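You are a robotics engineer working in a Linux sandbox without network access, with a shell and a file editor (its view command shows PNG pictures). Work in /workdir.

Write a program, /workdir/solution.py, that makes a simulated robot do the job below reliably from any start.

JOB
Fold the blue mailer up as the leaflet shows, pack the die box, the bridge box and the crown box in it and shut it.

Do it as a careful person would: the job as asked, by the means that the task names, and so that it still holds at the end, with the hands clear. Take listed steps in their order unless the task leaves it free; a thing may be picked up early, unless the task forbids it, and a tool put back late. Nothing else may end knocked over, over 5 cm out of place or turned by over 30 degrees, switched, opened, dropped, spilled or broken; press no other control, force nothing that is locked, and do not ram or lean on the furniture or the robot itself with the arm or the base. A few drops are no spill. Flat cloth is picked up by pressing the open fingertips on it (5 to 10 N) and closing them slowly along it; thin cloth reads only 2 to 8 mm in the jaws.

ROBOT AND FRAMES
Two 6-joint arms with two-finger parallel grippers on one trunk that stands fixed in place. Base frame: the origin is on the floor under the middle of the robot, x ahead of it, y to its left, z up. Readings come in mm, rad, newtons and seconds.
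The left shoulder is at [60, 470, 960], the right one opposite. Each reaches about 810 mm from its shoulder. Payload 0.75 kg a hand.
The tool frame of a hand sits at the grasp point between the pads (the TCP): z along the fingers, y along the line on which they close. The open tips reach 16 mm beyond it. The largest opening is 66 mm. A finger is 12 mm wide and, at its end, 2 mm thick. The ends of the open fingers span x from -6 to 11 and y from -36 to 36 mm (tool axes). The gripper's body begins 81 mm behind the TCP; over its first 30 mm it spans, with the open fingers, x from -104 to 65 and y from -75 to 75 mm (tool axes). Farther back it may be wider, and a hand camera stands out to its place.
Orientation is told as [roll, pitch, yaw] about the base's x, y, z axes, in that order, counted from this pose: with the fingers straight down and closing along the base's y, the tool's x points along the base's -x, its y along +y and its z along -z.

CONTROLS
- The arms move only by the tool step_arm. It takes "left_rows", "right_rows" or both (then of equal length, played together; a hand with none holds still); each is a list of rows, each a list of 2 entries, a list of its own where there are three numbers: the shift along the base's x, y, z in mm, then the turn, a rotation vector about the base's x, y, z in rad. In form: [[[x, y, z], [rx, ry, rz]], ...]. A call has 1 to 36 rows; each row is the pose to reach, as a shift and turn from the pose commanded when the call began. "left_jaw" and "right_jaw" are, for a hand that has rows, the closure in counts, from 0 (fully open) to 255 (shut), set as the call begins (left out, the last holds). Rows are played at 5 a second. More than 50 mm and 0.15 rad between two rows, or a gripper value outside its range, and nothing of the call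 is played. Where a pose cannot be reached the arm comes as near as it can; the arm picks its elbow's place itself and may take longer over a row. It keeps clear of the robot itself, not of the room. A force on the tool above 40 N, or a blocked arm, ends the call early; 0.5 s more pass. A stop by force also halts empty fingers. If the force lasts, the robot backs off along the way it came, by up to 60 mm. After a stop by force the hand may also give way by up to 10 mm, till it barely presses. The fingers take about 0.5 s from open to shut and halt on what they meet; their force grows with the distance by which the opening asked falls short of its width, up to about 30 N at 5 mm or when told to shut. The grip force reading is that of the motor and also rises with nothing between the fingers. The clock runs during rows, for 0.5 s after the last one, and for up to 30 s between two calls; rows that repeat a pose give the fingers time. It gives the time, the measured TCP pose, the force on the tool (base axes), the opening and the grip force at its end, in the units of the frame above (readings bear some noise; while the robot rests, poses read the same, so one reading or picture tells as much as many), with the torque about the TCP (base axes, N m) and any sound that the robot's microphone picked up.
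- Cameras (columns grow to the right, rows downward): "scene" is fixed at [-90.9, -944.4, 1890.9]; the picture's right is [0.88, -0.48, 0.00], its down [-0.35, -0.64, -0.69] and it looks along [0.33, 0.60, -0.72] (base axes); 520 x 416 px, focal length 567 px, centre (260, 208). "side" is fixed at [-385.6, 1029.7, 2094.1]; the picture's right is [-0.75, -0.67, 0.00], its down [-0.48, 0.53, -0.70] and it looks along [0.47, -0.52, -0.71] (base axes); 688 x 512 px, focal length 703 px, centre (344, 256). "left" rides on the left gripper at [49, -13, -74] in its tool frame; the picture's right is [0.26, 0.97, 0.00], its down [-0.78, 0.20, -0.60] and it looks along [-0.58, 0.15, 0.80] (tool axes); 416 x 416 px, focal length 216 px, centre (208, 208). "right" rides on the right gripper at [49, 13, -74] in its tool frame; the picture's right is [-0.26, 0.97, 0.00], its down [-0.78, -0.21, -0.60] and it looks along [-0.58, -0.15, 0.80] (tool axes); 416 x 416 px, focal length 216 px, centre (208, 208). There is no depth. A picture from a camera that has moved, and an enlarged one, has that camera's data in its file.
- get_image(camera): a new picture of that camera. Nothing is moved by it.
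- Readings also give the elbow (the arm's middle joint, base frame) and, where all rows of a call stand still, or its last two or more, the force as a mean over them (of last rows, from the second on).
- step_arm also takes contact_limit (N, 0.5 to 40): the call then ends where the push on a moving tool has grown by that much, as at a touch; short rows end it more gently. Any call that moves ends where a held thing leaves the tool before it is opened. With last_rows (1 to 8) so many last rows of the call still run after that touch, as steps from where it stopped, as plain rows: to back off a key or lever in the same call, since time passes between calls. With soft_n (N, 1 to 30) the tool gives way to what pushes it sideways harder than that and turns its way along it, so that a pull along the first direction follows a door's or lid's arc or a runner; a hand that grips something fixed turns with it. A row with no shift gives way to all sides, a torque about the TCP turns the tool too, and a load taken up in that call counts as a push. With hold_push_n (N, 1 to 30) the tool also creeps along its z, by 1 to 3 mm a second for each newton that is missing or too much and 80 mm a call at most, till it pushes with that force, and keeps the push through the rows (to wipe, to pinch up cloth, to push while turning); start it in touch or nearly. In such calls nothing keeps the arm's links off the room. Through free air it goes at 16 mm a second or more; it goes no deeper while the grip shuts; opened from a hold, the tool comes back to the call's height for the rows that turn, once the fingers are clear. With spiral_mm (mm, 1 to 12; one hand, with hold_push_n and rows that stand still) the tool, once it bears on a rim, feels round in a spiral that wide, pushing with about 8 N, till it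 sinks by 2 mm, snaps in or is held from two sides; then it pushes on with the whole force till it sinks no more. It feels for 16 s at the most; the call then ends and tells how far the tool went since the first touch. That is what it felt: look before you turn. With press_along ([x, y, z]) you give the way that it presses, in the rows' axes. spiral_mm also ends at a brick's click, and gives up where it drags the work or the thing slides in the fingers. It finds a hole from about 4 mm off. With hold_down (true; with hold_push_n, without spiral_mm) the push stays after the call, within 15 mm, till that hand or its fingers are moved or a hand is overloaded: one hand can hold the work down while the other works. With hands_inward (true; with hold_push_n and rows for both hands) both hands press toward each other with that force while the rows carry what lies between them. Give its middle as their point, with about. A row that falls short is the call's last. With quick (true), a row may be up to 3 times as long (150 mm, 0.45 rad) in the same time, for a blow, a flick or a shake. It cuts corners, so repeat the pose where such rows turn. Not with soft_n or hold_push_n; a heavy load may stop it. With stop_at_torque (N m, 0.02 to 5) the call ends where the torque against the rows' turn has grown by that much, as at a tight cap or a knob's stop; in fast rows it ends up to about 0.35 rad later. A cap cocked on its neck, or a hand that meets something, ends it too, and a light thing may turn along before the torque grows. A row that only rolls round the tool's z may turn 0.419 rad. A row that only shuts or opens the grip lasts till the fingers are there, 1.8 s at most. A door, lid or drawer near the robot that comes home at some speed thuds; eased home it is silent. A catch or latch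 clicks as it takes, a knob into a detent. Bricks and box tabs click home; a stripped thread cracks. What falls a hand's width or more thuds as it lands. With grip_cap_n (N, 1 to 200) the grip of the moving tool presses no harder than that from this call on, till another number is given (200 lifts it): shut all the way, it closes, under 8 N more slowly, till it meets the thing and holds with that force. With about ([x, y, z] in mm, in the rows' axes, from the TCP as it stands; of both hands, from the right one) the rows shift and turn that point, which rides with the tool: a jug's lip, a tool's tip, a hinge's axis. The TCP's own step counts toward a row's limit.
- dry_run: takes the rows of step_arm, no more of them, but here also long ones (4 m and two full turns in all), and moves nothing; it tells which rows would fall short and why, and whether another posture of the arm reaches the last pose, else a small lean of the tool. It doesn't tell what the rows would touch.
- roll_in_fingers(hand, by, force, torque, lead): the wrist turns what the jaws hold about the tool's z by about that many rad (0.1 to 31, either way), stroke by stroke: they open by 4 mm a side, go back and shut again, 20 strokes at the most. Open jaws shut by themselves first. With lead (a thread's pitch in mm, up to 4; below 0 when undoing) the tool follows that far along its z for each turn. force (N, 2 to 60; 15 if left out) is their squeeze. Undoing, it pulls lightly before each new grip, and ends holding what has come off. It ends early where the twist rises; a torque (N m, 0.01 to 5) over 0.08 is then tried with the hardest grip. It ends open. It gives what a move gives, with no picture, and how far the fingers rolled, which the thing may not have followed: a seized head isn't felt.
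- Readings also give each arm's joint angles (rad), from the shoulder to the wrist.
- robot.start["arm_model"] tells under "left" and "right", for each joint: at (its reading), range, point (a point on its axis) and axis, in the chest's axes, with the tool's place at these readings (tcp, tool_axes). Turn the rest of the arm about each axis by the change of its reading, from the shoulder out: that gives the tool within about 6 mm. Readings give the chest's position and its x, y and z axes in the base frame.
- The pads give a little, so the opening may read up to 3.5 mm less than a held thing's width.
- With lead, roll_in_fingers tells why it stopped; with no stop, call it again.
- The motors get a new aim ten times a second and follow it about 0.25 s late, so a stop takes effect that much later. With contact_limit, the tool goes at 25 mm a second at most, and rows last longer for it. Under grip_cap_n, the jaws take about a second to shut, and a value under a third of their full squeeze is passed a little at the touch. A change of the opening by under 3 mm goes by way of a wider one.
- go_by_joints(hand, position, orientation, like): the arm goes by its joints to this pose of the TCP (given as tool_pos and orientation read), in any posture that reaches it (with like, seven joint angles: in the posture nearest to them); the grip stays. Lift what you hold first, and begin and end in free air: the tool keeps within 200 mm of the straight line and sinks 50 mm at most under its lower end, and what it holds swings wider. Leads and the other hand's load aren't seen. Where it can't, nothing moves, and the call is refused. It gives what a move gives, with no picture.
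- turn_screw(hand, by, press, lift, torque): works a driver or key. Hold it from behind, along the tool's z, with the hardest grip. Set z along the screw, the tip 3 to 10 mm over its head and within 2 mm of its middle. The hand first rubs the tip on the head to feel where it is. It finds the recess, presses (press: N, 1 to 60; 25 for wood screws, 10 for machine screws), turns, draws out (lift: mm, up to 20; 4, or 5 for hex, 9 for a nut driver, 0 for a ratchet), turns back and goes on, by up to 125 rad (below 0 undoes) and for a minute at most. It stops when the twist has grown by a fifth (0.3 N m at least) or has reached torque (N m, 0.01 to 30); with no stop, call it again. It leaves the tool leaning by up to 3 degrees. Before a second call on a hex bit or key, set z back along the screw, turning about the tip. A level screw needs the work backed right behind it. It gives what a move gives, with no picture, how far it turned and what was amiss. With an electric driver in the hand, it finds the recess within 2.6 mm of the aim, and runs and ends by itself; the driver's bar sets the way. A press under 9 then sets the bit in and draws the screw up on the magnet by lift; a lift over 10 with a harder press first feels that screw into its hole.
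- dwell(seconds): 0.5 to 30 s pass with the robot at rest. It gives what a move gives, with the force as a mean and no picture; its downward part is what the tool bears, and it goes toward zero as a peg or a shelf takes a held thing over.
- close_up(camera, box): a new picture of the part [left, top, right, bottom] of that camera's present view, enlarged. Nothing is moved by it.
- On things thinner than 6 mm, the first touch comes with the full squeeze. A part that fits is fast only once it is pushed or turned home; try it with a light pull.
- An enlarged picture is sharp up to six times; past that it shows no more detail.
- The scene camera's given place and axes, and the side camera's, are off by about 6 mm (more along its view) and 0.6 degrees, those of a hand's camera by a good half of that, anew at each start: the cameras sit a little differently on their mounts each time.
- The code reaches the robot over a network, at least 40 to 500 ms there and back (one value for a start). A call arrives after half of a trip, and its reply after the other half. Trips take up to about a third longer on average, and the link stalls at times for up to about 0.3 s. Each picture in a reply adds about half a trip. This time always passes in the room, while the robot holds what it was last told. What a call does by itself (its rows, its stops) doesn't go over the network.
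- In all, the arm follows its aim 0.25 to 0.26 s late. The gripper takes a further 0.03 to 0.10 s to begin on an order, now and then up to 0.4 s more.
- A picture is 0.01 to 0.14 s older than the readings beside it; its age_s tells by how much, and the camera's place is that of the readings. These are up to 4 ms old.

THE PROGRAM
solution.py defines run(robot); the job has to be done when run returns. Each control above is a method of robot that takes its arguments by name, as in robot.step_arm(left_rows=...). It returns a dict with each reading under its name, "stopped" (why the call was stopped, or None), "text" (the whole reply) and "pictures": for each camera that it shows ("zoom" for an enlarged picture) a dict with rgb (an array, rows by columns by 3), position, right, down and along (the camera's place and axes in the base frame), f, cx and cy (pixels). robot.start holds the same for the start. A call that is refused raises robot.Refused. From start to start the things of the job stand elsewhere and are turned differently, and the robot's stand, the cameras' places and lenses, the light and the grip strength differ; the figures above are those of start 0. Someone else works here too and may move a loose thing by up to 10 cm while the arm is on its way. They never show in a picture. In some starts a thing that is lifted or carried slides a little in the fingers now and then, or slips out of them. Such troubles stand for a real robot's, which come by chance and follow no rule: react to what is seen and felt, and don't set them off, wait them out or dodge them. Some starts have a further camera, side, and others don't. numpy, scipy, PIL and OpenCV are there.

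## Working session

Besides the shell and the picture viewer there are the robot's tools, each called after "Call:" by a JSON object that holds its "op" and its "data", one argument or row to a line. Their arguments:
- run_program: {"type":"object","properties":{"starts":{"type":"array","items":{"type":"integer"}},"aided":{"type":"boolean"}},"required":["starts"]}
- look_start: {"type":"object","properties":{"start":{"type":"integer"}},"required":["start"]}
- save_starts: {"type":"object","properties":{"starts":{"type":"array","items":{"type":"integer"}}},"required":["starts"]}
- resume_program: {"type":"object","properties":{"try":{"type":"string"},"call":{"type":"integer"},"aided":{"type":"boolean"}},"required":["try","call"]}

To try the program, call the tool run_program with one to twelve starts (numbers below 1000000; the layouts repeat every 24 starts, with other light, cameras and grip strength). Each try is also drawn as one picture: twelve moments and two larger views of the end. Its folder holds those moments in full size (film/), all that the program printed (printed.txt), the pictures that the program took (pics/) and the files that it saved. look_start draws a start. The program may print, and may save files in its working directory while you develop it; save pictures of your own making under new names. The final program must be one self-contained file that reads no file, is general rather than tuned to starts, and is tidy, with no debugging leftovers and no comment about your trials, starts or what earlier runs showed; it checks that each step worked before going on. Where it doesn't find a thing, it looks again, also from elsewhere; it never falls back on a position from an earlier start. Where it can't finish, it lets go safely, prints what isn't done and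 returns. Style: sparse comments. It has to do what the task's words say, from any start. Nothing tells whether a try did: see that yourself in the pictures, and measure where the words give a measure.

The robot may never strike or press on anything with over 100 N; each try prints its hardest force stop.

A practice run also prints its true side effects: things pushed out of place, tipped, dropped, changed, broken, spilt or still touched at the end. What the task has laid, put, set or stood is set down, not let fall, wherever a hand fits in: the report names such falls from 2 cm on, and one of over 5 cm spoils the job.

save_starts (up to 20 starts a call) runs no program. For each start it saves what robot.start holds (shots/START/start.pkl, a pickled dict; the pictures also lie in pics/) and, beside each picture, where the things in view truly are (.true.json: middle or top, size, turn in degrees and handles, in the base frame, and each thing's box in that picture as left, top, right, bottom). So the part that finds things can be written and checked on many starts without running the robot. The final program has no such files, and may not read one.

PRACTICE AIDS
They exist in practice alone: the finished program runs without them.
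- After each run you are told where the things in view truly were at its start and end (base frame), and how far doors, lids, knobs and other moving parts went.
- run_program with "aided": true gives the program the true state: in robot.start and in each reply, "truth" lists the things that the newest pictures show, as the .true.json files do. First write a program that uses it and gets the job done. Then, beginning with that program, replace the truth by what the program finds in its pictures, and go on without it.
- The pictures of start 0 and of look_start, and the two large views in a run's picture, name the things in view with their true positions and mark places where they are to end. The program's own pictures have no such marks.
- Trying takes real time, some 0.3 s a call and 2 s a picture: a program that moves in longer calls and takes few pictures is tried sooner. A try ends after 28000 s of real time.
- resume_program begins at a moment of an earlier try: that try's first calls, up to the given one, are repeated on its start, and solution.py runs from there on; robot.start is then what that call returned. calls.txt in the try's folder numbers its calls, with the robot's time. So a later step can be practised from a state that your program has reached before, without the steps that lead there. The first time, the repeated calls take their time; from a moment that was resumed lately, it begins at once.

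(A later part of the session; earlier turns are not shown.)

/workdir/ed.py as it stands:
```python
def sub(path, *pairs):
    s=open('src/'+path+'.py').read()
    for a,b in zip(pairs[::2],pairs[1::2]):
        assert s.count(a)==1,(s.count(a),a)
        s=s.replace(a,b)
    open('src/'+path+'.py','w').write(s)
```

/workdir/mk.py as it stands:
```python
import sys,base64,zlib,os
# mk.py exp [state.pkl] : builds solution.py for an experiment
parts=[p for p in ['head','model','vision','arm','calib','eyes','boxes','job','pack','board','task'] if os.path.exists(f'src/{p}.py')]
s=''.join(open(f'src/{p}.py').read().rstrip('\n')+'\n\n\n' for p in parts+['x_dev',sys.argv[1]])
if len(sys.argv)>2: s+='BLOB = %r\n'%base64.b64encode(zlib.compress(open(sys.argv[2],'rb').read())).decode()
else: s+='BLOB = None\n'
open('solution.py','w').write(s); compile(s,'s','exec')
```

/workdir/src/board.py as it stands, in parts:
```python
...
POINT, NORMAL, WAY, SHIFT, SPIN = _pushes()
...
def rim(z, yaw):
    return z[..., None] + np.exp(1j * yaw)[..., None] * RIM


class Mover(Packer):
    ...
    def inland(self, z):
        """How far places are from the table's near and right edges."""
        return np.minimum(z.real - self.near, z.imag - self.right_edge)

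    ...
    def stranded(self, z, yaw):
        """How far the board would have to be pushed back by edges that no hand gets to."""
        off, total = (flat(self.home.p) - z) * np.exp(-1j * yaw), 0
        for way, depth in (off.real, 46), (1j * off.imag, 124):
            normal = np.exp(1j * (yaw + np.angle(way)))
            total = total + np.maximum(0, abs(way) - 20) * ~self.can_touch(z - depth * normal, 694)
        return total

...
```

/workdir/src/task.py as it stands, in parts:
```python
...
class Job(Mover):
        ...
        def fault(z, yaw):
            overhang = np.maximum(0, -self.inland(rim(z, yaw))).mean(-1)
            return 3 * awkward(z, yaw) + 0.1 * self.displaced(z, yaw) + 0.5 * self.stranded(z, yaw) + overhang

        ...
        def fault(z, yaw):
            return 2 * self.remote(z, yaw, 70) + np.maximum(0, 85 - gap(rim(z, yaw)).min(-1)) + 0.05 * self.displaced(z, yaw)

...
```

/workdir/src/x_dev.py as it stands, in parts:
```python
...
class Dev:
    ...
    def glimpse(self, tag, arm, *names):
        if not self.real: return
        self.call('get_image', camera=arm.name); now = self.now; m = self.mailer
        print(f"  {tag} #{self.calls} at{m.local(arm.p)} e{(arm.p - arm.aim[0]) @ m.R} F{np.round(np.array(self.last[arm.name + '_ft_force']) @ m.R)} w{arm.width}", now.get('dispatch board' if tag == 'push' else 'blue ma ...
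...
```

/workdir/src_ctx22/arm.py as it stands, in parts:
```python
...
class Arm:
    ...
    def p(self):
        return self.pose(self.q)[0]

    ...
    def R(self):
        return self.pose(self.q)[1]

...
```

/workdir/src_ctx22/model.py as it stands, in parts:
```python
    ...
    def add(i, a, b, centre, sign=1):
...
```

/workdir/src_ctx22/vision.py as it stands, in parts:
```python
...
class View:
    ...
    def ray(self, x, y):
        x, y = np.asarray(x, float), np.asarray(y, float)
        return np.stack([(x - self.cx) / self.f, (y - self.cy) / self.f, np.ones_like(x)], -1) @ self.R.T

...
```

```bash
cd /workdir && python - <<'EOF'
from ed import sub
sub('board', "self.slippery.add((arm, POINT[push]))", "self.slippery.add((arm.name, POINT[push]))", "if (arm, POINT[push]) in self.slippery", "if (arm.name, POINT[push]) in self.slippery",
'''            cost = spent + fault(z, yaw)
''', '''            overhang = np.maximum(0, -self.inland(rim(z, yaw))).mean(-1)
            cost = spent + overhang + fault(z, yaw)
''')
sub('task', '''            overhang = np.maximum(0, -self.inland(rim(z, yaw))).mean(-1)
''', '', " + 0.5 * self.stranded(z, yaw) + overhang", " + 0.5 * self.stranded(z, yaw)")
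EOF
python mk.py e49 && python f5.py "[(s,k) for s in (3,21,15,19) for k in range(5)]"; python mockall.py 3 7 2>&1 | tail -3; python final.py final_check.py; grep -n "on_plane" src/*.py | grep -v ctx | cut -c1-120; grep -n "#" final_check.py; grep -n "print(" final_check.py
```

```text
3 3:(565,-110,115) gap13 13 11 3 r0 3:(525,-58,81) off 6 9
3 4:(563,-105,119) gap13 14 14 3 r2 5:(527,-73,86) off 12 14
3 4:(568,-103,126) gap22 14 14 3 r0 2:(535,-61,93) off 13 21
3 3:(564,-99,121) gap13 13 14 3 r2 6:(513,-59,81) off 12 9
3 3:(583,-119,119) gap32 14 18 3 r2 5:(515,-62,86) off 14 14
21 2:(594,-121,139) gap50 12 14 8 r1 3:(508,-37,4) off 31 2
21 3:(562,-95,122) gap21 12 14 9 r0 3:(534,-38,173) off 15 -9
21 3:(548,-105,122) gap22 20 11 8 r0 3:(521,-35,175) off 16 -7
21 3:(553,-86,128) gap14 12 14 9 r0 2:(538,-33,172) off 15 -10
21 4:(556,-89,129) gap16 12 14 9 r0 2:(524,-10,160) off 8 -22
15 1:(359,-175,92) gap20 12 8 3 r0 4:(344,-164,86) off 26 7
15 1:(361,-171,91) gap16 12 8 3 r0 6:(350,-126,86) off 14 7
15 1:(363,-168,83) gap8 12 8 3 r0 0:(363,-168,83) off 31 4
15 1:(352,-179,75) gap16 12 8 3 r0 2:(377,-142,65) off 18 -14
15 1:(358,-169,92) gap14 12 8 3 r0 2:(350,-152,98) off 21 19
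19 3:(528,-111,130) gap16 12 8 3 r0 4:(421,-48,72) off 25 15
19 5:(511,-120,121) gap16 12 8 3 r0 4:(444,-54,70) off 10 13
19 3:(524,-108,120) gap13 12 8 3 r0 4:(445,-43,72) off 15 15
19 3:(529,-127,117) gap27 12 8 3 r0 5:(448,-49,61) off 8 4
19 3:(528,-108,126) gap14 14 8 3 r0 3:(456,-59,65) off 18 8
3 ok 1042 {'push the board aside': 3, 'press the left side home': 3, 'press the right side home': 3, 'push the board back': 3} {'fold the right back ear': ['hands 20 apart'], 'pack the crown box': ["right body near ('wing',"]}
7 ok 915 {'push the board aside': 1, 'press the left side home': 3, 'press the right side home': 3, 'push the board back': 1} {'fold the right back ear': ['hands 20 apart']}
unused on_plane
unused in lock names
undefined self.* {'BEND', 'UPPER', 'HAND', 'FORE', 'HIGH', 'LOW', 'STIFFNESS', 'FLANGE'}
2433 lines, longest 156
src/vision.py:42:    def on_plane(self, x, y, z):
49:# ---------------------------------------------------------------- the mailer
50:# Mailer axes: u toward the lid, v to the left, w up from the card's middle plane.
209:# ---------------------------------------------------------------- seeing the mailer
421:    # Pictures tell angles only to some degrees, so small departures from what was expected count for little.
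476:# ---------------------------------------------------------------- the arms
494:# The hand's body as blocks (low and high corner), from the fingertips: slide rail, both cameras, wrist.
747:# ---------------------------------------------------------------- calibration
826:# ---------------------------------------------------------------- looking
945:# ---------------------------------------------------------------- the other things
946:# name: size, the patch that marks its top, and how that stands out, from the logarithms of red, green and blue
1038:# ---------------------------------------------------------------- reaching
1275:# ---------------------------------------------------------------- folding
1514:        # A lid that is not down is wedged between the fingers, and comes free only the way it went in.
1746:                # The inner fingertip has to bear the load, with the outer one just touching the table.
1756:            # Either the outer fingertip stood on the card, or the inner one too far out.
1763:        # Jaws that are asked for little more cannot drag the inner fingertip far onto the panel.
1801:# ---------------------------------------------------------------- packing
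1802:# Staggered, so that the fingers round one box miss the others, and clear of where the wings and the tuck flap go.
1963:# ---------------------------------------------------------------- the board
1964:# Places on the table are complex numbers here.
2166:# ---------------------------------------------------------------- the job
1948:            print(f'the {name} was not packed: {trouble}')
2102:                print('the fingertip has ridden up onto the board')
2373:        print(name)
2381:            print(f'could not {name}: {trouble}')
2421:        print('not done: ' + ', '.join(left) if left else 'the mailer is folded, packed and shut')
2430:        print(f'giving up: {trouble}')
```

```bash
cd /workdir && sed -n 38,48p src/vision.py; grep -n "def lock" -A8 src/job.py; grep -n "names" src/job.py | head; awk 'length>130 {print FILENAME": "FNR": "length}' final_check.py | wc -l; awk 'length>135' final_check.py; sed -n 1,48p final_check.py; grep -n "on_plane" *.py | grep -v "solution\|final_check" | cut -d: -f1 | sort -u | tr '\n' ' '
```

```text
    def ray(self, x, y):
        x, y = np.asarray(x, float), np.asarray(y, float)
        return np.stack([(x - self.cx) / self.f, (y - self.cy) / self.f, np.ones_like(x)], -1) @ self.R.T

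    def on_plane(self, x, y, z):
        d = self.ray(x, y)
        return self.p + d * ((z - self.p[2]) / d[..., 2])[..., None]

    def within(self, px, border=2):
        return ((px[..., 0] > border) & (px[..., 0] < self.width - border)
                & (px[..., 1] > border) & (px[..., 1] < self.height - border))
652:    def lock(self, arm, s):
653-        """Squeezes the straddled wall shut and slides down it, which draws the tabs into their slots."""
654-        self.roll(arm, s)
655-        names = [(k, s) for k in ('outer', 'top', 'inner')] + ['front', 'back']
656-        p, R = arm.aim
657-        self.presses = 0
658-        with contextlib.suppress(Stopped):
659-            self.grip(arm, 17)
660-        with contextlib.suppress(Stopped):
655:        names = [(k, s) for k in ('outer', 'top', 'inner')] + ['front', 'back']
662:        self.glimpse('full', arm, *names)
666:        self.glimpse('slid', arm, *names)
672:        self.glimpse('left', arm, *names)
6
        way += [(level - gape, tuck) for gape, tuck in ((78, 74), (66, 77), (55, 83), (45, 93), (38, 102), (29, 101), (22, 97)) if level - gape > start + 8]
import collections
import contextlib
import copy
import functools
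import itertools

import cv2
import numpy as np
from scipy.optimize import least_squares
from scipy.spatial.distance import cdist
from scipy.spatial.transform import Rotation

UP = np.array([0, 0, 1.0])


class Trouble(Exception):
    """A step that could not be done."""


class NoWay(Trouble):
    """A step for which no clear poses were found."""


class Stopped(Trouble):
    """A move that the robot ended early."""


def turn(vector):
    return Rotation.from_rotvec(vector).as_matrix()


def rotvec(R):
    return Rotation.from_matrix(R).as_rotvec()


def unit(v):
    v = np.asarray(v, float)
    return v / np.linalg.norm(v)


def cos(degrees):
    return np.cos(np.radians(degrees))


def sin(degrees):
    return np.sin(np.radians(degrees))


final_try.py 
```

```bash
cd /workdir && grep -n "\.ray(" src/{vision,eyes,boxes,calib,job,pack}.py | cut -c1-100; grep -n "self.on_plane\|on_plane" src/x_dev.py; awk 'length>128 {print FNR": "$0}' final_check.py
```

```text
src/vision.py:43:        d = self.ray(x, y)
1168:             pose = self.viewpoint(arm, pointing(-(heading + turned) * arm.side, dip), self.mailer.at(0, 10 * arm.side, 30), distance)
1386:             states = self.between({}, {outer: 4, inner: 80}, 2) + self.between({outer: 4, inner: 80}, {outer: 92, inner: bent}, 5)[1:]
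1421:                        for k in (35, 45, 55, 65, 75) for dip in (16, 22, 28, 35, 45) for roll in (0, 45, -45, 90, -90, 135, -135)]
1433:         self.carry(arm, self.take(arm, 'front', [(-102, 54 * s), (-101, 48 * s)], [-s * k for k in (30, 40, 20, 10)], states, (),
1488:         way += [(level - gape, tuck) for gape, tuck in ((78, 74), (66, 77), (55, 83), (45, 93), (38, 102), (29, 101), (22, 97)) if level - gape > start + 8]
1581:         way = [(a, 0, 0) for a in (24, 40, 57, 74, 90)] + [(90, b, 0) for b in (22, 45, 68, 88)] + [(90, 88, c) for c in (20, 40, 58)]
1646:         poses = self.shove(arm, s, way, 8, 0, [(v, w, 0, 0) for v, w in ((10, 72.5), (12, 71), (13.5, 68.5), (14, 66), (14, 65))])
1794:         way = [at(R, start, 2)] + [(*at(R, a), -force * cos(a - 90) * out) for a in np.r_[np.arange(start + 8, most, 12), most, most]]
1890:             seats = [seat for seat in itertools.product(range(0, 33, 4), (3, 8, 12, 15)) if can_set((0, -seat[0]), seat, margin)]
2364:                     return f'make room to {step[0]}', self.bring if self.holder else self.shift, self.holder or self.left, *self.place
```

```bash
cd /workdir && python - <<'EOF'
from ed import sub
sub('vision', '''    def ray(self, x, y):
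        x, y = np.asarray(x, float), np.asarray(y, float)
        return np.stack([(x - self.cx) / self.f, (y - self.cy) / self.f, np.ones_like(x)], -1) @ self.R.T

    def on_plane(self, x, y, z):
        d = self.ray(x, y)
        return self.p + d * ((z - self.p[2]) / d[..., 2])[..., None]

''', '')
sub('job', '''        way += [(level - gape, tuck) for gape, tuck in ((78, 74), (66, 77), (55, 83), (45, 93), (38, 102), (29, 101), (22, 97)) if level - gape > start + 8]
''', '''        stages = (78, 74), (66, 77), (55, 83), (45, 93), (38, 102), (29, 101), (22, 97)
        way += [(level - gape, tuck) for gape, tuck in stages if level - gape > start + 8]
''', '''        names = [(k, s) for k in ('outer', 'top', 'inner')] + ['front', 'back']
''', '', "self.glimpse('full', arm, *names)", "self.glimpse('full', arm)", "self.glimpse('slid', arm, *names)", "self.glimpse('slid', arm)", "self.glimpse('left', arm, *names)", "self.glimpse('left', arm)")
EOF
grep -n "\bray\b" src/{head,model,vision,arm,calib,eyes,boxes,job,pack,board,task}.py | head; python mk.py e49; python final.py; cat mockall.py | head -30; rm -rf src_ctx22; cp -r src src_ctx22
```

```text
undefined self.* {'HAND', 'FORE', 'HIGH', 'FLANGE', 'STIFFNESS', 'LOW', 'BEND', 'UPPER'}
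2425 lines, longest 134
import sys
src_=open('mock.py').read().replace("G['run'](robot)\n","").replace("G['run'](robot)","")
exec(src_); L_=pickle.load(open('layouts.pkl','rb'))
import base64,zlib
BLOB=base64.b64encode(zlib.compress(open('runs/105_start0/state_cal.pkl','rb').read()))
for s in [int(a) for a in sys.argv[1:]] or range(24):
    robot.__init__(); b=G['X'].__new__(G['X']).restore(robot,BLOB); l=L_[s]; b.peek=lambda *a,**k:0
    for a in b.arms: a.offset=a.offset*float(os.environ.get('OFF',0)); a.restart(a.tool(a.q))
    b.mailer=G['Mailer'](*l['mailer'][:2],np.radians(l['mailer'][2]))
    b.blocks={k:G['Block'](k,(*c,740 if k=='board' else 745),np.radians(y)) for k,(c,y) in l['blocks'].items()}
    buf=io.StringIO()
    with contextlib.redirect_stdout(buf):
        try:
            b.lay_out(*l['bounds'][::2]); exec(os.environ.get('X','')); b.work(); res='ok'
        except Exception as e:
            res=repr(e)
            if not isinstance(e,G['Trouble']): import traceback; traceback.print_exc()
    t=buf.getvalue(); open(f'mock{s}.txt','w').write(t)
    last='';w={}
    for line in t.split('\n'):
        if line[:1].isalpha(): last=line
        if 'MOCK' in line: w.setdefault(last[:28],set()).add(' '.join(line.split()[3:7])[:30])
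    [w.pop(k,0) for k in ('shut the lid','lock the left side','lock the right side','bring the mailer to the boxe')]
    print(s,res,round(robot.t),{k:n for k,n in b.tries.items() if (n>1 or 'board' in k) and 'inner' not in k and 'let go' not in k and 'steady' not in k},{k:list(v)[:2] for k,v in w.items()},flush=True)
```

Call:
{"op": "run_program", "data": {
  "starts": [1200,1202,1203,1211,1213,1214,1215,1216,1218,1220,1222,1223],
  "aided": false
}}

```text
start 1200: the program ran to its end; ended at 1002 s after 641 calls; force stops 0; side effects: case board was pushed out of place; picture: runs/120_start1200/film.png
truly, at the start (base frame, mm): blue mailer middle [394.0, 268.0, 741.0], turned -79.0 degrees; die box middle [529.0, -16.0, 755.0], turned -60.0 degrees; blue mailer inside top [398.0, 269.0, 743.0], turned -79.0 degrees; bridge box middle [452.0, -51.0, 754.0], turned -66.0 degrees; crown box middle [379.0, -84.0, 754.0], turned -72.0 degrees; blue mailer front wall middle [307.0, 252.0, 741.0], turned to 0.0 degrees (shut 90.0, open 0.0); blue mailer right front ear middle [329.0, 144.0, 741.0], turned to -0.0 degrees (shut 90.0, open 0.0); blue mailer right outer wall middle [417.0, 150.0, 741.0], turned to -0.0 degrees (shut 90.0, open 0.0); blue mailer left front ear middle [287.0, 360.0, 741.0], turned to -0.0 degrees (shut 90.0, open 0.0); blue mailer back wall middle [482.0, 285.0, 741.0], turned to -0.0 degrees (shut 90.0, open 0.0); blue mailer left outer wall middle [371.0, 387.0, 741.0], turned to -0.0 degrees (shut 90.0, open 0.0); blue mailer right wall top middle [424.0, 114.0, 741.0], turned to 0.0 degrees (shut 90.0, open 0.0); blue mailer right back ear middle [501.0, 177.0, 741.0], turned to 0.0 degrees (shut 90.0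, open 0.0); blue mailer left wall top middle [364.0, 422.0, 741.0], turned to 0.0 degrees (shut 90.0, open 0.0); blue mailer right inner wall middle [431.0, 80.0, 741.0], turned to 0.0 degrees (shut 90.0, open 0.0); blue mailer left back ear middle [459.0, 393.0, 741.0], turned to 0.0 degrees (shut 90.0, open 0.0)
truly, at the end (base frame, mm): blue mailer middle [369.0, 44.0, 741.0], turned -83.0 degrees; die box middle [569.0, -92.0, 755.0], turned -44.0 degrees; blue mailer inside top [373.0, 44.0, 743.0], turned -83.0 degrees; bridge box middle [504.0, -147.0, 754.0], turned -51.0 degrees; crown box middle [440.0, -196.0, 754.0], turned -60.0 degrees; folded teal shirt middle [529.0, 743.0, 769.0], turned -89.0 degrees; folded teal shirt middle [536.0, 746.0, 749.0], turned -91.0 degrees; dispatch board middle [509.0, -146.0, 742.0], turned -51.0 degrees; blue mailer right lid wing middle [451.0, -48.0, 861.0], turned to 0.7 degrees (shut 90.0, open 0.0); blue mailer right wall top middle [380.0, -41.0, 807.0], turned to 86.0 degrees (shut 90.0, open 0.0); blue mailer left lid wing middle [426.0, 153.0, 861.0], turned to 0.5 degrees (shut 90.0, open 0.0); blue mailer right front ear middle [346.0, -45.0, 775.0], turned to 89.4 degrees (shut 90.0, open 0.0); blue mailer right outer wall middle [380.0, -44.0, 774.0], turned to 89.5 degrees (shut 90.0, open 0.0); blue mailer right inner wall middle [379.0, -37.0, 775.0], turned to 93.3 degrees (shut 90.0, open 0.0); blue mailer right back ear middle [415.0, -37.0, 775.0], turned to 89.5 degrees (shut 90.0, open 0.0); blue mailer left wall top middle [358.0, 128.0, 807.0], turned to 82.9 degrees (shut 90.0, open 0.0)
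truly, parts that move: blue mailer front wall turns from 90 (shut) to 0 (open) degrees: 0 at the start, 0 to 89.1 on the way, 84.6 at the end; blue mailer right front ear turns from 90 (shut) to 0 (open) degrees: -0 at the start, -135 to 163.3 on the way, 89.4 at the end; blue mailer right outer wall turns from 90 (shut) to 0 (open) degrees: -0 at the start, -2.3 to 94.3 on the way, 89.5 at the end; blue mailer left front ear turns from 90 (shut) to 0 (open) degrees: -0 at the start, -1.3 to 158.4 on the way, 89.5 at the end; blue mailer back wall turns from 90 (shut) to 0 (open) degrees: -0 at the start, -0.1 to 89.4 on the way, 83.5 at the end; blue mailer left outer wall turns from 90 (shut) to 0 (open) degrees: -0 at the start, -0.2 to 90.7 on the way, 89.6 at the end; blue mailer right wall top turns from 90 (shut) to 0 (open) degrees: 0 at the start, -0.6 to 86.1 on the way, 86 at the end; blue mailer right back ear turns from 90 (shut) to 0 (open) degrees: 0 at the start, 0 to 171.3 on the way, 89.5 at the end
push the board aside
push the board aside
raise the left back ear
fold the left back ear
bring the blank into place
raise the left inner wall
raise the left inner wall
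raise the front wall
fold the front wall
bring the blank into place
fold the left front ear
prop the front wall on its right ear
move the blank between the hands
fold the back wall
take the back wall into the right hand
fold the left outer wall
stand the back wall up
fold the left wall top
lock the left side
press the left side home
let go of the mailer
steady the mailer from the left
fold the right back ear
fold the right front ear
fold the right side
draw the mailer to the right hand
lock the right side
press the right side home
let go of the mailer
pack the die box
could not pack the die box: the die box is out of reach
make room to pack the die box
pack the die box
could not pack the die box: the die box is out of reach
make room to pack the die box
pack the die box
could not pack the die box: the die box is out of reach
make room to pack the die box
pack the die box
could not pack the die box: the die box is out of reach
make room to bring the mailer to the boxes
pack the die box
could not pack the die box: the die box is out of reach
make room to pack the die box
pack the die box
could not pack the die box: the die box is out of reach
make room to pack the die box
pack the die box
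could not pack the die box: the die box is out of reach
make room to pack the die box
pack the die box
could not pack the die box: the die box is out of reach
make room to pack the die box
giving up: could not pack the die box
not done: packing the die box, packing the bridge box, packing the crown box, shutting the lid, putting the board back

start 1202: the program ran to its end; ended at 1086 s after 601 calls; force stops 0; side effects: none; picture: runs/120_start1202/film.png
truly, at the start (base frame, mm): blue mailer middle [359.0, 93.0, 741.0], turned -118.0 degrees; die box middle [530.0, -238.0, 755.0], turned -118.0 degrees; blue mailer inside top [363.0, 91.0, 743.0], turned -118.0 degrees; bridge box middle [460.0, -191.0, 754.0], turned -124.0 degrees; crown box middle [393.0, -146.0, 754.0], turned -130.0 degrees; dispatch board middle [464.0, -193.0, 742.0], turned -124.0 degrees; blue mailer right outer wall middle [303.0, -14.0, 741.0], turned to -0.0 degrees (shut 90.0, open 0.0); blue mailer back wall middle [438.0, 51.0, 741.0], turned to -0.0 degrees (shut 90.0, open 0.0); blue mailer front wall middle [281.0, 134.0, 741.0], turned to 0.0 degrees (shut 90.0, open 0.0); blue mailer right back ear middle [385.0, -45.0, 741.0], turned to 0.0 degrees (shut 90.0, open 0.0); blue mailer right lid wing middle [468.0, -79.0, 741.0], turned to 0.0 degrees (shut 90.0, open 0.0); blue mailer right front ear middle [230.0, 37.0, 741.0], turned to -0.0 degrees (shut 90.0, open 0.0); blue mailer right inner wall middle [269.0, -77.0, 741.0], turned to 0.0 degrees (shut 90.0, open 0.0); blue mailer right wall top middle [286.0, -46.0, 741.0], turned to 0.0 degrees (shut 90.0, open 0.0); blue mailer left outer wall middle [416.0, 200.0, 741.0], turned to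 -0.0 degrees (shut 90.0, open 0.0); blue mailer left back ear middle [488.0, 149.0, 741.0], turned to 0.0 degrees (shut 90.0, open 0.0)
truly, at the end (base frame, mm): blue mailer middle [355.0, 124.0, 741.0], turned -82.0 degrees; die box middle [365.0, 162.0, 753.0], turned 97.0 degrees; blue mailer inside top [359.0, 125.0, 743.0], turned -82.0 degrees; bridge box middle [331.0, 91.0, 752.0], turned -84.0 degrees; crown box middle [380.0, 98.0, 752.0], turned -83.0 degrees; folded teal shirt middle [478.0, 593.0, 769.0], turned -89.0 degrees; folded teal shirt middle [485.0, 596.0, 749.0], turned -91.0 degrees; dispatch board middle [455.0, -220.0, 742.0], turned -119.0 degrees; blue mailer left wall top middle [343.0, 209.0, 807.0], turned to 86.0 degrees (shut 90.0, open 0.0); blue mailer left back ear middle [378.0, 214.0, 775.0], turned to 89.4 degrees (shut 90.0, open 0.0); blue mailer left outer wall middle [343.0, 212.0, 774.0], turned to 89.5 degrees (shut 90.0, open 0.0); blue mailer left inner wall middle [344.0, 205.0, 775.0], turned to 93.3 degrees (shut 90.0, open 0.0); blue mailer left lid wing middle [354.0, 201.0, 780.0], turned to 91.2 degrees (shut 90.0, open 0.0); blue mailer left front ear middle [309.0, 204.0, 775.0], turned to 89.4 degrees (shut 90.0, open 0.0); blue mailer lid middle [364.0, 126.0, 804.0], turned to 98.5 degrees (shut 90.0, open 0.0)
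truly, parts that move: blue mailer right outer wall turns from 90 (shut) to 0 (open) degrees: -0 at the start, -1.2 to 90.8 on the way, 89.5 at the end; blue mailer back wall turns from 90 (shut) to 0 (open) degrees: -0 at the start, -0.2 to 88.7 on the way, 83.9 at the end; blue mailer front wall turns from 90 (shut) to 0 (open) degrees: 0 at the start, 0 to 88.6 on the way, 83.9 at the end; blue mailer right back ear turns from 90 (shut) to 0 (open) degrees: 0 at the start, 0 to 170 on the way, 89.4 at the end; blue mailer right lid wing turns from 90 (shut) to 0 (open) degrees: 0 at the start, 0 to 171.5 on the way, 89.6 at the end; blue mailer right front ear turns from 90 (shut) to 0 (open) degrees: -0 at the start, -134.6 to 162.4 on the way, 89.4 at the end; blue mailer right inner wall turns from 90 (shut) to 0 (open) degrees: 0 at the start, -0.1 to 109.9 on the way, 91.8 at the end; blue mailer right wall top turns from 90 (shut) to 0 (open) degrees: 0 at the start, -0.9 to 89.6 on the way, 87.5 at the end
push the board aside
raise the left back ear
fold the left back ear
bring the blank into place
raise the left inner wall
raise the left inner wall
raise the front wall
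raise the front wall
fold the front wall
fold the left front ear
prop the front wall on its right ear
move the blank between the hands
fold the back wall
take the back wall into the right hand
fold the left outer wall
stand the back wall up
fold the left wall top
lock the left side
press the left side home
let go of the mailer
steady the mailer from the left
fold the right back ear
fold the right front ear
fold the right side
draw the mailer to the right hand
lock the right side
press the right side home
let go of the mailer
pack the die box
pack the bridge box
pack the crown box
bring the mailer into place for the lid
steady the mailer from the left
fold the tuck flap
fold the right wing
let go of the mailer
steady the mailer from the right
fold the left wing
let go of the mailer
shut the lid
press the lid home
the mailer is folded, packed and shut

start 1203: the program ran to its end; ended at 1120 s after 718 calls; force stops 0; side effects: none; picture: runs/120_start1203/film.png
truly, at the start (base frame, mm): blue mailer middle [399.0, 325.0, 741.0], turned -66.0 degrees; die box middle [606.0, -81.0, 755.0], turned -102.0 degrees; blue mailer inside top [403.0, 327.0, 743.0], turned -66.0 degrees; bridge box middle [525.0, -55.0, 754.0], turned -108.0 degrees; crown box middle [449.0, -31.0, 754.0], turned -114.0 degrees; blue mailer back wall middle [481.0, 361.0, 741.0], turned to -0.0 degrees (shut 90.0, open 0.0); blue mailer front wall middle [318.0, 290.0, 741.0], turned to 0.0 degrees (shut 90.0, open 0.0); blue mailer left outer wall middle [351.0, 436.0, 741.0], turned to -0.0 degrees (shut 90.0, open 0.0); blue mailer right outer wall middle [448.0, 214.0, 741.0], turned to -0.0 degrees (shut 90.0, open 0.0); blue mailer left back ear middle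 [435.0, 461.0, 741.0], turned to 0.0 degrees (shut 90.0, open 0.0); blue mailer right back ear middle [524.0, 259.0, 741.0], turned to 0.0 degrees (shut 90.0, open 0.0); blue mailer left front ear middle [275.0, 391.0, 741.0], turned to -0.0 degrees (shut 90.0, open 0.0); blue mailer right front ear middle [363.0, 189.0, 741.0], turned to -0.0 degrees (shut 90.0, open 0.0); blue mailer left wall top middle [336.0, 469.0, 741.0], turned to 0.0 degrees (shut 90.0, open 0.0); blue mailer right wall top middle [462.0, 181.0, 741.0], turned to 0.0 degrees (shut 90.0, open 0.0); blue mailer lid middle [561.0, 396.0, 741.0], turned to -0.0 degrees (shut 90.0, open 0.0)
truly, at the end (base frame, mm): blue mailer middle [360.0, 128.0, 741.0], turned -84.0 degrees; die box middle [377.0, 172.0, 753.0], turned -82.0 degrees; bridge box middle [338.0, 95.0, 752.0], turned 97.0 degrees; crown box middle [386.0, 104.0, 752.0], turned -84.0 degrees; folded teal shirt middle [529.0, 743.0, 769.0], turned -89.0 degrees; folded teal shirt middle [536.0, 746.0, 749.0], turned -91.0 degrees; blue mailer left wall top middle [352.0, 213.0, 807.0], turned to 86.3 degrees (shut 90.0, open 0.0); blue mailer left outer wall middle [351.0, 216.0, 774.0], turned to 89.5 degrees (shut 90.0, open 0.0); blue mailer left back ear middle [386.0, 216.0, 775.0], turned to 89.4 degrees (shut 90.0, open 0.0); blue mailer left inner wall middle [352.0, 209.0, 775.0], turned to 93.1 degrees (shut 90.0, open 0.0); blue mailer left front ear middle [317.0, 209.0, 775.0], turned to 89.4 degrees (shut 90.0, open 0.0); blue mailer left lid wing middle [362.0, 205.0, 780.0], turned to 90.9 degrees (shut 90.0, open 0.0); dispatch board middle [529.0, -76.0, 742.0], turned -91.0 degrees; blue mailer lid middle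 [369.0, 129.0, 804.0], turned to 98.4 degrees (shut 90.0, open 0.0)
truly, parts that move: blue mailer back wall turns from 90 (shut) to 0 (open) degrees: -0 at the start, -0.4 to 88.9 on the way, 84 at the end; blue mailer front wall turns from 90 (shut) to 0 (open) degrees: 0 at the start, 0 to 89.3 on the way, 84 at the end; blue mailer left outer wall turns from 90 (shut) to 0 (open) degrees: -0 at the start, -0.2 to 91.2 on the way, 89.5 at the end; blue mailer right outer wall turns from 90 (shut) to 0 (open) degrees: -0 at the start, -1.2 to 90.7 on the way, 89.5 at the end; blue mailer left back ear turns from 90 (shut) to 0 (open) degrees: 0 at the start, 0 to 116.9 on the way, 89.4 at the end; blue mailer right back ear turns from 90 (shut) to 0 (open) degrees: 0 at the start, 0 to 171.4 on the way, 89.4 at the end; blue mailer left front ear turns from 90 (shut) to 0 (open) degrees: -0 at the start, -0.8 to 156.7 on the way, 89.4 at the end; blue mailer right front ear turns from 90 (shut) to 0 (open) degrees: -0 at the start, -134.7 to 161.9 on the way, 89.4 at the end
push the board aside
push the board aside
push the board aside
raise the left back ear
fold the left back ear
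bring the blank into place
raise the left inner wall
raise the left inner wall
raise the front wall
fold the front wall
fold the left front ear
prop the front wall on its right ear
move the blank between the hands
fold the back wall
take the back wall into the right hand
fold the left outer wall
stand the back wall up
fold the left wall top
lock the left side
press the left side home
let go of the mailer
steady the mailer from the left
fold the right back ear
fold the right front ear
fold the right side
draw the mailer to the right hand
lock the right side
press the right side home
let go of the mailer
pack the die box
pack the bridge box
pack the crown box
bring the mailer into place for the lid
steady the mailer from the left
fold the tuck flap
fold the right wing
let go of the mailer
steady the mailer from the right
fold the left wing
let go of the mailer
shut the lid
press the lid home
push the board back
push the board back
push the board back
the mailer is folded, packed and shut

start 1211: the program ran to its end; ended at 1125 s after 647 calls; force stops 3, the hardest at 40 N; side effects: none; picture: runs/120_start1211/film.png
truly, at the start (base frame, mm): blue mailer middle [357.0, 98.0, 741.0], turned -108.0 degrees; die box middle [601.0, -196.0, 755.0], turned -76.0 degrees; blue mailer inside top [360.0, 96.0, 743.0], turned -108.0 degrees; bridge box middle [516.0, -207.0, 754.0], turned -83.0 degrees; crown box middle [437.0, -217.0, 754.0], turned -89.0 degrees; blue mailer right inner wall middle [298.0, -85.0, 741.0], turned to 0.0 degrees (shut 90.0, open 0.0); dispatch board middle [521.0, -206.0, 742.0], turned -82.0 degrees; blue mailer right wall top middle [309.0, -52.0, 741.0], turned to 0.0 degrees (shut 90.0, open 0.0); blue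 mailer front wall middle [272.0, 125.0, 741.0], turned to 0.0 degrees (shut 90.0, open 0.0); blue mailer right front ear middle [240.0, 19.0, 741.0], turned to -0.0 degrees (shut 90.0, open 0.0); blue mailer right back ear middle [407.0, -34.0, 741.0], turned to 0.0 degrees (shut 90.0, open 0.0); blue mailer right outer wall middle [320.0, -18.0, 741.0], turned to -0.0 degrees (shut 90.0, open 0.0); blue mailer right lid wing middle [494.0, -52.0, 741.0], turned to 0.0 degrees (shut 90.0, open 0.0); blue mailer left front ear middle [306.0, 229.0, 741.0], turned to -0.0 degrees (shut 90.0, open 0.0); blue mailer back wall middle [442.0, 71.0, 741.0], turned to -0.0 degrees (shut 90.0, open 0.0); blue mailer left outer wall middle [393.0, 213.0, 741.0], turned to -0.0 degrees (shut 90.0, open 0.0)
truly, at the end (base frame, mm): blue mailer middle [354.0, 126.0, 741.0], turned -84.0 degrees; die box middle [369.0, 165.0, 753.0], turned -85.0 degrees; blue mailer inside top [358.0, 126.0, 743.0], turned -84.0 degrees; bridge box middle [329.0, 93.0, 752.0], turned -84.0 degrees; crown box middle [378.0, 101.0, 752.0], turned -85.0 degrees; folded teal shirt middle [479.0, 643.0, 769.0], turned -89.0 degrees; folded teal shirt middle [486.0, 646.0, 749.0], turned -91.0 degrees; dispatch board middle [521.0, -206.0, 742.0], turned -82.0 degrees; blue mailer left wall top middle [344.0, 211.0, 807.0], turned to 85.7 degrees (shut 90.0, open 0.0); blue mailer left outer wall middle [344.0, 214.0, 774.0], turned to 89.5 degrees (shut 90.0, open 0.0); blue mailer left back ear middle [379.0, 214.0, 775.0], turned to 89.4 degrees (shut 90.0, open 0.0); blue mailer left inner wall middle [345.0, 207.0, 775.0], turned to 93.6 degrees (shut 90.0, open 0.0); blue mailer left lid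 wing middle [354.0, 203.0, 780.0], turned to 91.0 degrees (shut 90.0, open 0.0); blue mailer left front ear middle [310.0, 207.0, 775.0], turned to 89.4 degrees (shut 90.0, open 0.0); blue mailer lid middle [362.0, 127.0, 804.0], turned to 98.4 degrees (shut 90.0, open 0.0)
truly, parts that move: blue mailer right inner wall turns from 90 (shut) to 0 (open) degrees: 0 at the start, -14.4 to 103 on the way, 89.8 at the end; blue mailer right wall top turns from 90 (shut) to 0 (open) degrees: 0 at the start, -0.9 to 89.7 on the way, 89.5 at the end; blue mailer front wall turns from 90 (shut) to 0 (open) degrees: 0 at the start, 0 to 88.6 on the way, 84 at the end; blue mailer right front ear turns from 90 (shut) to 0 (open) degrees: -0 at the start, -134.6 to 163.7 on the way, 89.4 at the end; blue mailer right back ear turns from 90 (shut) to 0 (open) degrees: 0 at the start, -1.6 to 166.8 on the way, 89.4 at the end; blue mailer right outer wall turns from 90 (shut) to 0 (open) degrees: -0 at the start, -1.9 to 92.8 on the way, 89.5 at the end; blue mailer right lid wing turns from 90 (shut) to 0 (open) degrees: 0 at the start, 0 to 170.6 on the way, 89.1 at the end; blue mailer left front ear turns from 90 (shut) to 0 (open) degrees: -0 at the start, -1 to 156.7 on the way, 89.4 at the end
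raise the left back ear
fold the left back ear
bring the blank into place
raise the left inner wall
raise the left inner wall
raise the front wall
could not raise the front wall: a move was cut short: stopped in row 1 (left hand): the force on the tool passed its limit at 40 N (the readings are from after the stop); the commanded pose is now the measured one
raise the front wall
could not raise the front wall: a move was cut short: stopped in row 1 (left hand): the force on the tool passed its limit at 40 N (the readings are from after the stop); the commanded pose is now the measured one
raise the front wall
raise the front wall
fold the front wall
fold the left front ear
prop the front wall on its right ear
move the blank between the hands
fold the back wall
take the back wall into the right hand
fold the left outer wall
stand the back wall up
fold the left wall top
lock the left side
press the left side home
let go of the mailer
steady the mailer from the left
fold the right back ear
fold the right front ear
fold the right side
could not fold the right side: a move was cut short: stopped in row 4 (right hand): the force on the tool passed its limit at 40 N (the readings are from after the stop); the commanded pose is now the measured one
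fold the right side
draw the mailer to the right hand
lock the right side
press the right side home
let go of the mailer
pack the die box
pack the bridge box
pack the crown box
bring the mailer into place for the lid
steady the mailer from the left
fold the tuck flap
fold the right wing
let go of the mailer
steady the mailer from the right
fold the left wing
let go of the mailer
shut the lid
press the lid home
the mailer is folded, packed and shut

start 1213: the program ran to its end; ended at 1349 s after 813 calls; force stops 0; side effects: none; picture: runs/120_start1213/film.png
truly, at the start (base frame, mm): blue mailer middle [358.0, 154.0, 741.0], turned -71.0 degrees; die box middle [534.0, -37.0, 755.0], turned 20.0 degrees; blue mailer inside top [361.0, 155.0, 743.0], turned -71.0 degrees; bridge box middle [555.0, -119.0, 754.0], turned 14.0 degrees; crown box middle [574.0, -197.0, 754.0], turned 8.0 degrees; blue mailer back wall middle [442.0, 183.0, 741.0], turned to -0.0 degrees (shut 90.0, open 0.0); blue mailer right back ear middle [476.0, 78.0, 741.0], turned to 0.0 degrees (shut 90.0, open 0.0); blue mailer right outer wall middle [396.0, 40.0, 741.0], turned to -0.0 degrees (shut 90.0, open 0.0); blue mailer front wall middle [274.0, 126.0, 741.0], turned to 0.0 degrees (shut 90.0, open 0.0); blue mailer left back ear middle [406.0, 286.0, 741.0], turned to 0.0 degrees (shut 90.0, open 0.0); blue mailer left outer wall middle [319.0, 269.0, 741.0], turned to -0.0 degrees (shut 90.0, open 0.0); blue mailer lid middle [525.0, 211.0, 741.0], turned to -0.0 degrees (shut 90.0, open 0.0); blue mailer right wall top middle [408.0, 6.0, 741.0], turned to 0.0 degrees (shut 90.0, open 0.0); blue mailer right front ear middle [310.0, 22.0, 741.0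], turned to -0.0 degrees (shut 90.0, open 0.0); blue mailer right lid wing middle [557.0, 115.0, 741.0], turned to 0.0 degrees (shut 90.0, open 0.0); blue mailer left wall top middle [308.0, 303.0, 741.0], turned to 0.0 degrees (shut 90.0, open 0.0)
truly, at the end (base frame, mm): blue mailer middle [362.0, 116.0, 741.0], turned -84.0 degrees; die box middle [375.0, 156.0, 753.0], turned -85.0 degrees; blue mailer inside top [366.0, 116.0, 743.0], turned -84.0 degrees; bridge box middle [337.0, 85.0, 752.0], turned -85.0 degrees; crown box middle [387.0, 92.0, 752.0], turned 5.0 degrees; folded teal shirt middle [479.0, 643.0, 769.0], turned -89.0 degrees; folded teal shirt middle [486.0, 646.0, 749.0], turned -91.0 degrees; blue mailer left wall top middle [354.0, 201.0, 807.0], turned to 86.1 degrees (shut 90.0, open 0.0); blue mailer left outer wall middle [353.0, 204.0, 774.0], turned to 89.5 degrees (shut 90.0, open 0.0); blue mailer left back ear middle [388.0, 204.0, 775.0], turned to 89.4 degrees (shut 90.0, open 0.0); blue mailer left inner wall middle [354.0, 197.0, 775.0], turned to 93.3 degrees (shut 90.0, open 0.0); blue mailer left lid wing middle [364.0, 193.0, 780.0], turned to 89.8 degrees (shut 90.0, open 0.0); blue mailer left front ear middle [319.0, 197.0, 775.0], turned to 89.4 degrees (shut 90.0, open 0.0); dispatch board middle [548.0, -124.0, 742.0], turned 9.0 degrees
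truly, parts that move: blue mailer back wall turns from 90 (shut) to 0 (open) degrees: -0 at the start, -0.3 to 88.3 on the way, 84.1 at the end; blue mailer right back ear turns from 90 (shut) to 0 (open) degrees: 0 at the start, 0 to 168.9 on the way, 89.4 at the end; blue mailer right outer wall turns from 90 (shut) to 0 (open) degrees: -0 at the start, -1.7 to 90.6 on the way, 89.5 at the end; blue mailer front wall turns from 90 (shut) to 0 (open) degrees: 0 at the start, 0 to 88.6 on the way, 84.1 at the end; blue mailer left back ear turns from 90 (shut) to 0 (open) degrees: 0 at the start, 0 to 101.3 on the way, 89.4 at the end; blue mailer left outer wall turns from 90 (shut) to 0 (open) degrees: -0 at the start, -0.2 to 90.7 on the way, 89.5 at the end; blue mailer lid turns from 90 (shut) to 0 (open) degrees: -0 at the start, -5.6 to 98.3 on the way, 98.3 at the end; blue mailer right wall top turns from 90 (shut) to 0 (open) degrees: 0 at the start, -0.9 to 90.1 on the way, 89.8 at the end
push the board aside
push the board aside
push the board aside
push the board aside
push the board aside
push the board aside
raise the left back ear
fold the left back ear
bring the blank into place
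raise the left inner wall
raise the left inner wall
raise the front wall
raise the front wall
fold the front wall
fold the left front ear
prop the front wall on its right ear
move the blank between the hands
fold the back wall
take the back wall into the right hand
fold the left outer wall
stand the back wall up
fold the left wall top
lock the left side
press the left side home
let go of the mailer
steady the mailer from the left
fold the right back ear
fold the right front ear
fold the right side
draw the mailer to the right hand
lock the right side
lock the right side
press the right side home
let go of the mailer
pack the die box
pack the bridge box
pack the crown box
bring the mailer into place for the lid
steady the mailer from the left
fold the tuck flap
fold the right wing
let go of the mailer
steady the mailer from the right
fold the left wing
let go of the mailer
shut the lid
shut the lid
press the lid home
push the board back
push the board back
push the board back
the mailer is folded, packed and shut

start 1214: the program ran to its end; ended at 1111 s after 652 calls; force stops 1, the hardest at 40 N; side effects: none; picture: runs/120_start1214/film.png
truly, at the start (base frame, mm): blue mailer middle [378.0, 189.0, 741.0], turned -99.0 degrees; die box middle [393.0, -116.0, 755.0], turned 88.0 degrees; blue mailer inside top [382.0, 188.0, 743.0], turned -99.0 degrees; bridge box middle [478.0, -128.0, 754.0], turned 81.0 degrees; crown box middle [557.0, -139.0, 754.0], turned 75.0 degrees; dispatch board middle [473.0, -127.0, 742.0], turned 82.0 degrees; blue mailer back wall middle [466.0, 174.0, 741.0], turned to -0.0 degrees (shut 90.0, open 0.0); blue mailer front wall middle [290.0, 203.0, 741.0], turned to -0.0 degrees (shut 90.0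, open 0.0); blue mailer right outer wall middle [358.0, 69.0, 741.0], turned to -0.0 degrees (shut 90.0, open 0.0); blue mailer right back ear middle [447.0, 66.0, 741.0], turned to 0.0 degrees (shut 90.0, open 0.0); blue mailer right front ear middle [274.0, 94.0, 741.0], turned to -0.0 degrees (shut 90.0, open 0.0); blue mailer left outer wall middle [397.0, 308.0, 741.0], turned to -0.0 degrees (shut 90.0, open 0.0); blue mailer right inner wall middle [347.0, -1.0, 741.0], turned to 0.0 degrees (shut 90.0, open 0.0); blue mailer right wall top middle [353.0, 34.0, 741.0], turned to 0.0 degrees (shut 90.0, open 0.0); blue mailer left back ear middle [482.0, 283.0, 741.0], turned to 0.0 degrees (shut 90.0, open 0.0); blue mailer left front ear middle [309.0, 311.0, 741.0], turned to -0.0 degrees (shut 90.0, open 0.0)
truly, at the end (base frame, mm): blue mailer middle [361.0, 135.0, 741.0], turned -84.0 degrees; die box middle [376.0, 173.0, 753.0], turned -85.0 degrees; blue mailer inside top [365.0, 135.0, 743.0], turned -84.0 degrees; bridge box middle [338.0, 103.0, 752.0], turned 96.0 degrees; crown box middle [386.0, 110.0, 752.0], turned 95.0 degrees; folded teal shirt middle [529.0, 643.0, 769.0], turned -89.0 degrees; folded teal shirt middle [536.0, 646.0, 749.0], turned -91.0 degrees; dispatch board middle [474.0, -147.0, 742.0], turned 92.0 degrees; blue mailer left wall top middle [352.0, 220.0, 807.0], turned to 82.4 degrees (shut 90.0, open 0.0); blue mailer left outer wall middle [352.0, 223.0, 774.0], turned to 89.6 degrees (shut 90.0, open 0.0); blue mailer left back ear middle [387.0, 223.0, 775.0], turned to 89.5 degrees (shut 90.0, open 0.0); blue mailer left inner wall middle [353.0, 216.0, 775.0], turned to 96.9 degrees (shut 90.0, open 0.0);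 blue mailer left front ear middle [318.0, 216.0, 775.0], turned to 89.4 degrees (shut 90.0, open 0.0); blue mailer left lid wing middle [363.0, 212.0, 780.0], turned to 91.4 degrees (shut 90.0, open 0.0); blue mailer lid middle [370.0, 136.0, 804.0], turned to 98.6 degrees (shut 90.0, open 0.0)
truly, parts that move: blue mailer back wall turns from 90 (shut) to 0 (open) degrees: -0 at the start, -0.1 to 89.5 on the way, 83.8 at the end; blue mailer front wall turns from 90 (shut) to 0 (open) degrees: -0 at the start, -0 to 89.3 on the way, 83.8 at the end; blue mailer right outer wall turns from 90 (shut) to 0 (open) degrees: -0 at the start, -1.1 to 91 on the way, 89.5 at the end; blue mailer right back ear turns from 90 (shut) to 0 (open) degrees: 0 at the start, 0 to 171.5 on the way, 89.4 at the end; blue mailer right front ear turns from 90 (shut) to 0 (open) degrees: -0 at the start, -134.1 to 158.9 on the way, 89.4 at the end; blue mailer left outer wall turns from 90 (shut) to 0 (open) degrees: -0 at the start, -0.1 to 90.6 on the way, 89.6 at the end; blue mailer right inner wall turns from 90 (shut) to 0 (open) degrees: 0 at the start, -0.1 to 109.1 on the way, 92 at the end; blue mailer right wall top turns from 90 (shut) to 0 (open) degrees: 0 at the start, -0.5 to 88.1 on the way, 87.3 at the end
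push the board aside
raise the left back ear
could not raise the left back ear: a move was cut short: stopped in row 10 (left hand): the held thing left the tool; the commanded pose is now the measured one
fold the left back ear
bring the blank into place
raise the left inner wall
raise the left inner wall
raise the front wall
could not raise the front wall: a move was cut short: stopped in row 1 (left hand): the force on the tool passed its limit at 40 N (the readings are from after the stop); the commanded pose is now the measured one
raise the front wall
could not raise the front wall: a move was cut short: stopped in row 10 (left hand): the held thing left the tool; the commanded pose is now the measured one
bring the blank into place
raise the front wall
fold the front wall
fold the left front ear
prop the front wall on its right ear
move the blank between the hands
fold the back wall
take the back wall into the right hand
fold the left outer wall
stand the back wall up
fold the left wall top
lock the left side
press the left side home
let go of the mailer
steady the mailer from the left
fold the right back ear
fold the right front ear
fold the right side
draw the mailer to the right hand
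lock the right side
press the right side home
let go of the mailer
pack the die box
pack the bridge box
pack the crown box
bring the mailer into place for the lid
steady the mailer from the left
fold the tuck flap
fold the right wing
let go of the mailer
steady the mailer from the right
fold the left wing
let go of the mailer
shut the lid
press the lid home
push the board back
the mailer is folded, packed and shut

start 1215: the program ran to its end; ended at 1185 s after 763 calls; force stops 0; side effects: none; picture: runs/120_start1215/film.png
truly, at the start (base frame, mm): blue mailer middle [378.0, 191.0, 741.0], turned -88.0 degrees; die box middle [287.0, -122.0, 755.0], turned 85.0 degrees; blue mailer inside top [382.0, 191.0, 743.0], turned -88.0 degrees; bridge box middle [370.0, -139.0, 754.0], turned 79.0 degrees; crown box middle [448.0, -154.0, 754.0], turned 73.0 degrees; dispatch board middle [365.0, -138.0, 742.0], turned 79.0 degrees; blue mailer right inner wall middle [385.0, -1.0, 741.0], turned to 0.0 degrees (shut 90.0, open 0.0); blue mailer front wall middle [290.0, 188.0, 741.0], turned to 0.0 degrees (shut 90.0, open 0.0); blue mailer right wall top middle [383.0, 34.0, 741.0], turned to 0.0 degrees (shut 90.0, open 0.0); blue mailer right front ear middle [294.0, 78.0, 741.0], turned to -0.0 degrees (shut 90.0, open 0.0); blue mailer right outer wall middle [382.0, 70.0, 741.0], turned to -0.0 degrees (shut 90.0, open 0.0); blue mailer left front ear middle [287.0, 298.0, 741.0], turned to -0.0 degrees (shut 90.0, open 0.0); blue mailer left outer wall middle [374.0, 312.0, 741.0], turned to -0.0 degrees (shut 90.0, open 0.0); blue mailer back wall middle [467.0, 194.0, 741.0], turned to -0.0 degrees (shut 90.0, open 0.0); blue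 mailer right back ear middle [469.0, 84.0, 741.0], turned to 0.0 degrees (shut 90.0, open 0.0); blue mailer left wall top middle [373.0, 347.0, 741.0], turned to 0.0 degrees (shut 90.0, open 0.0)
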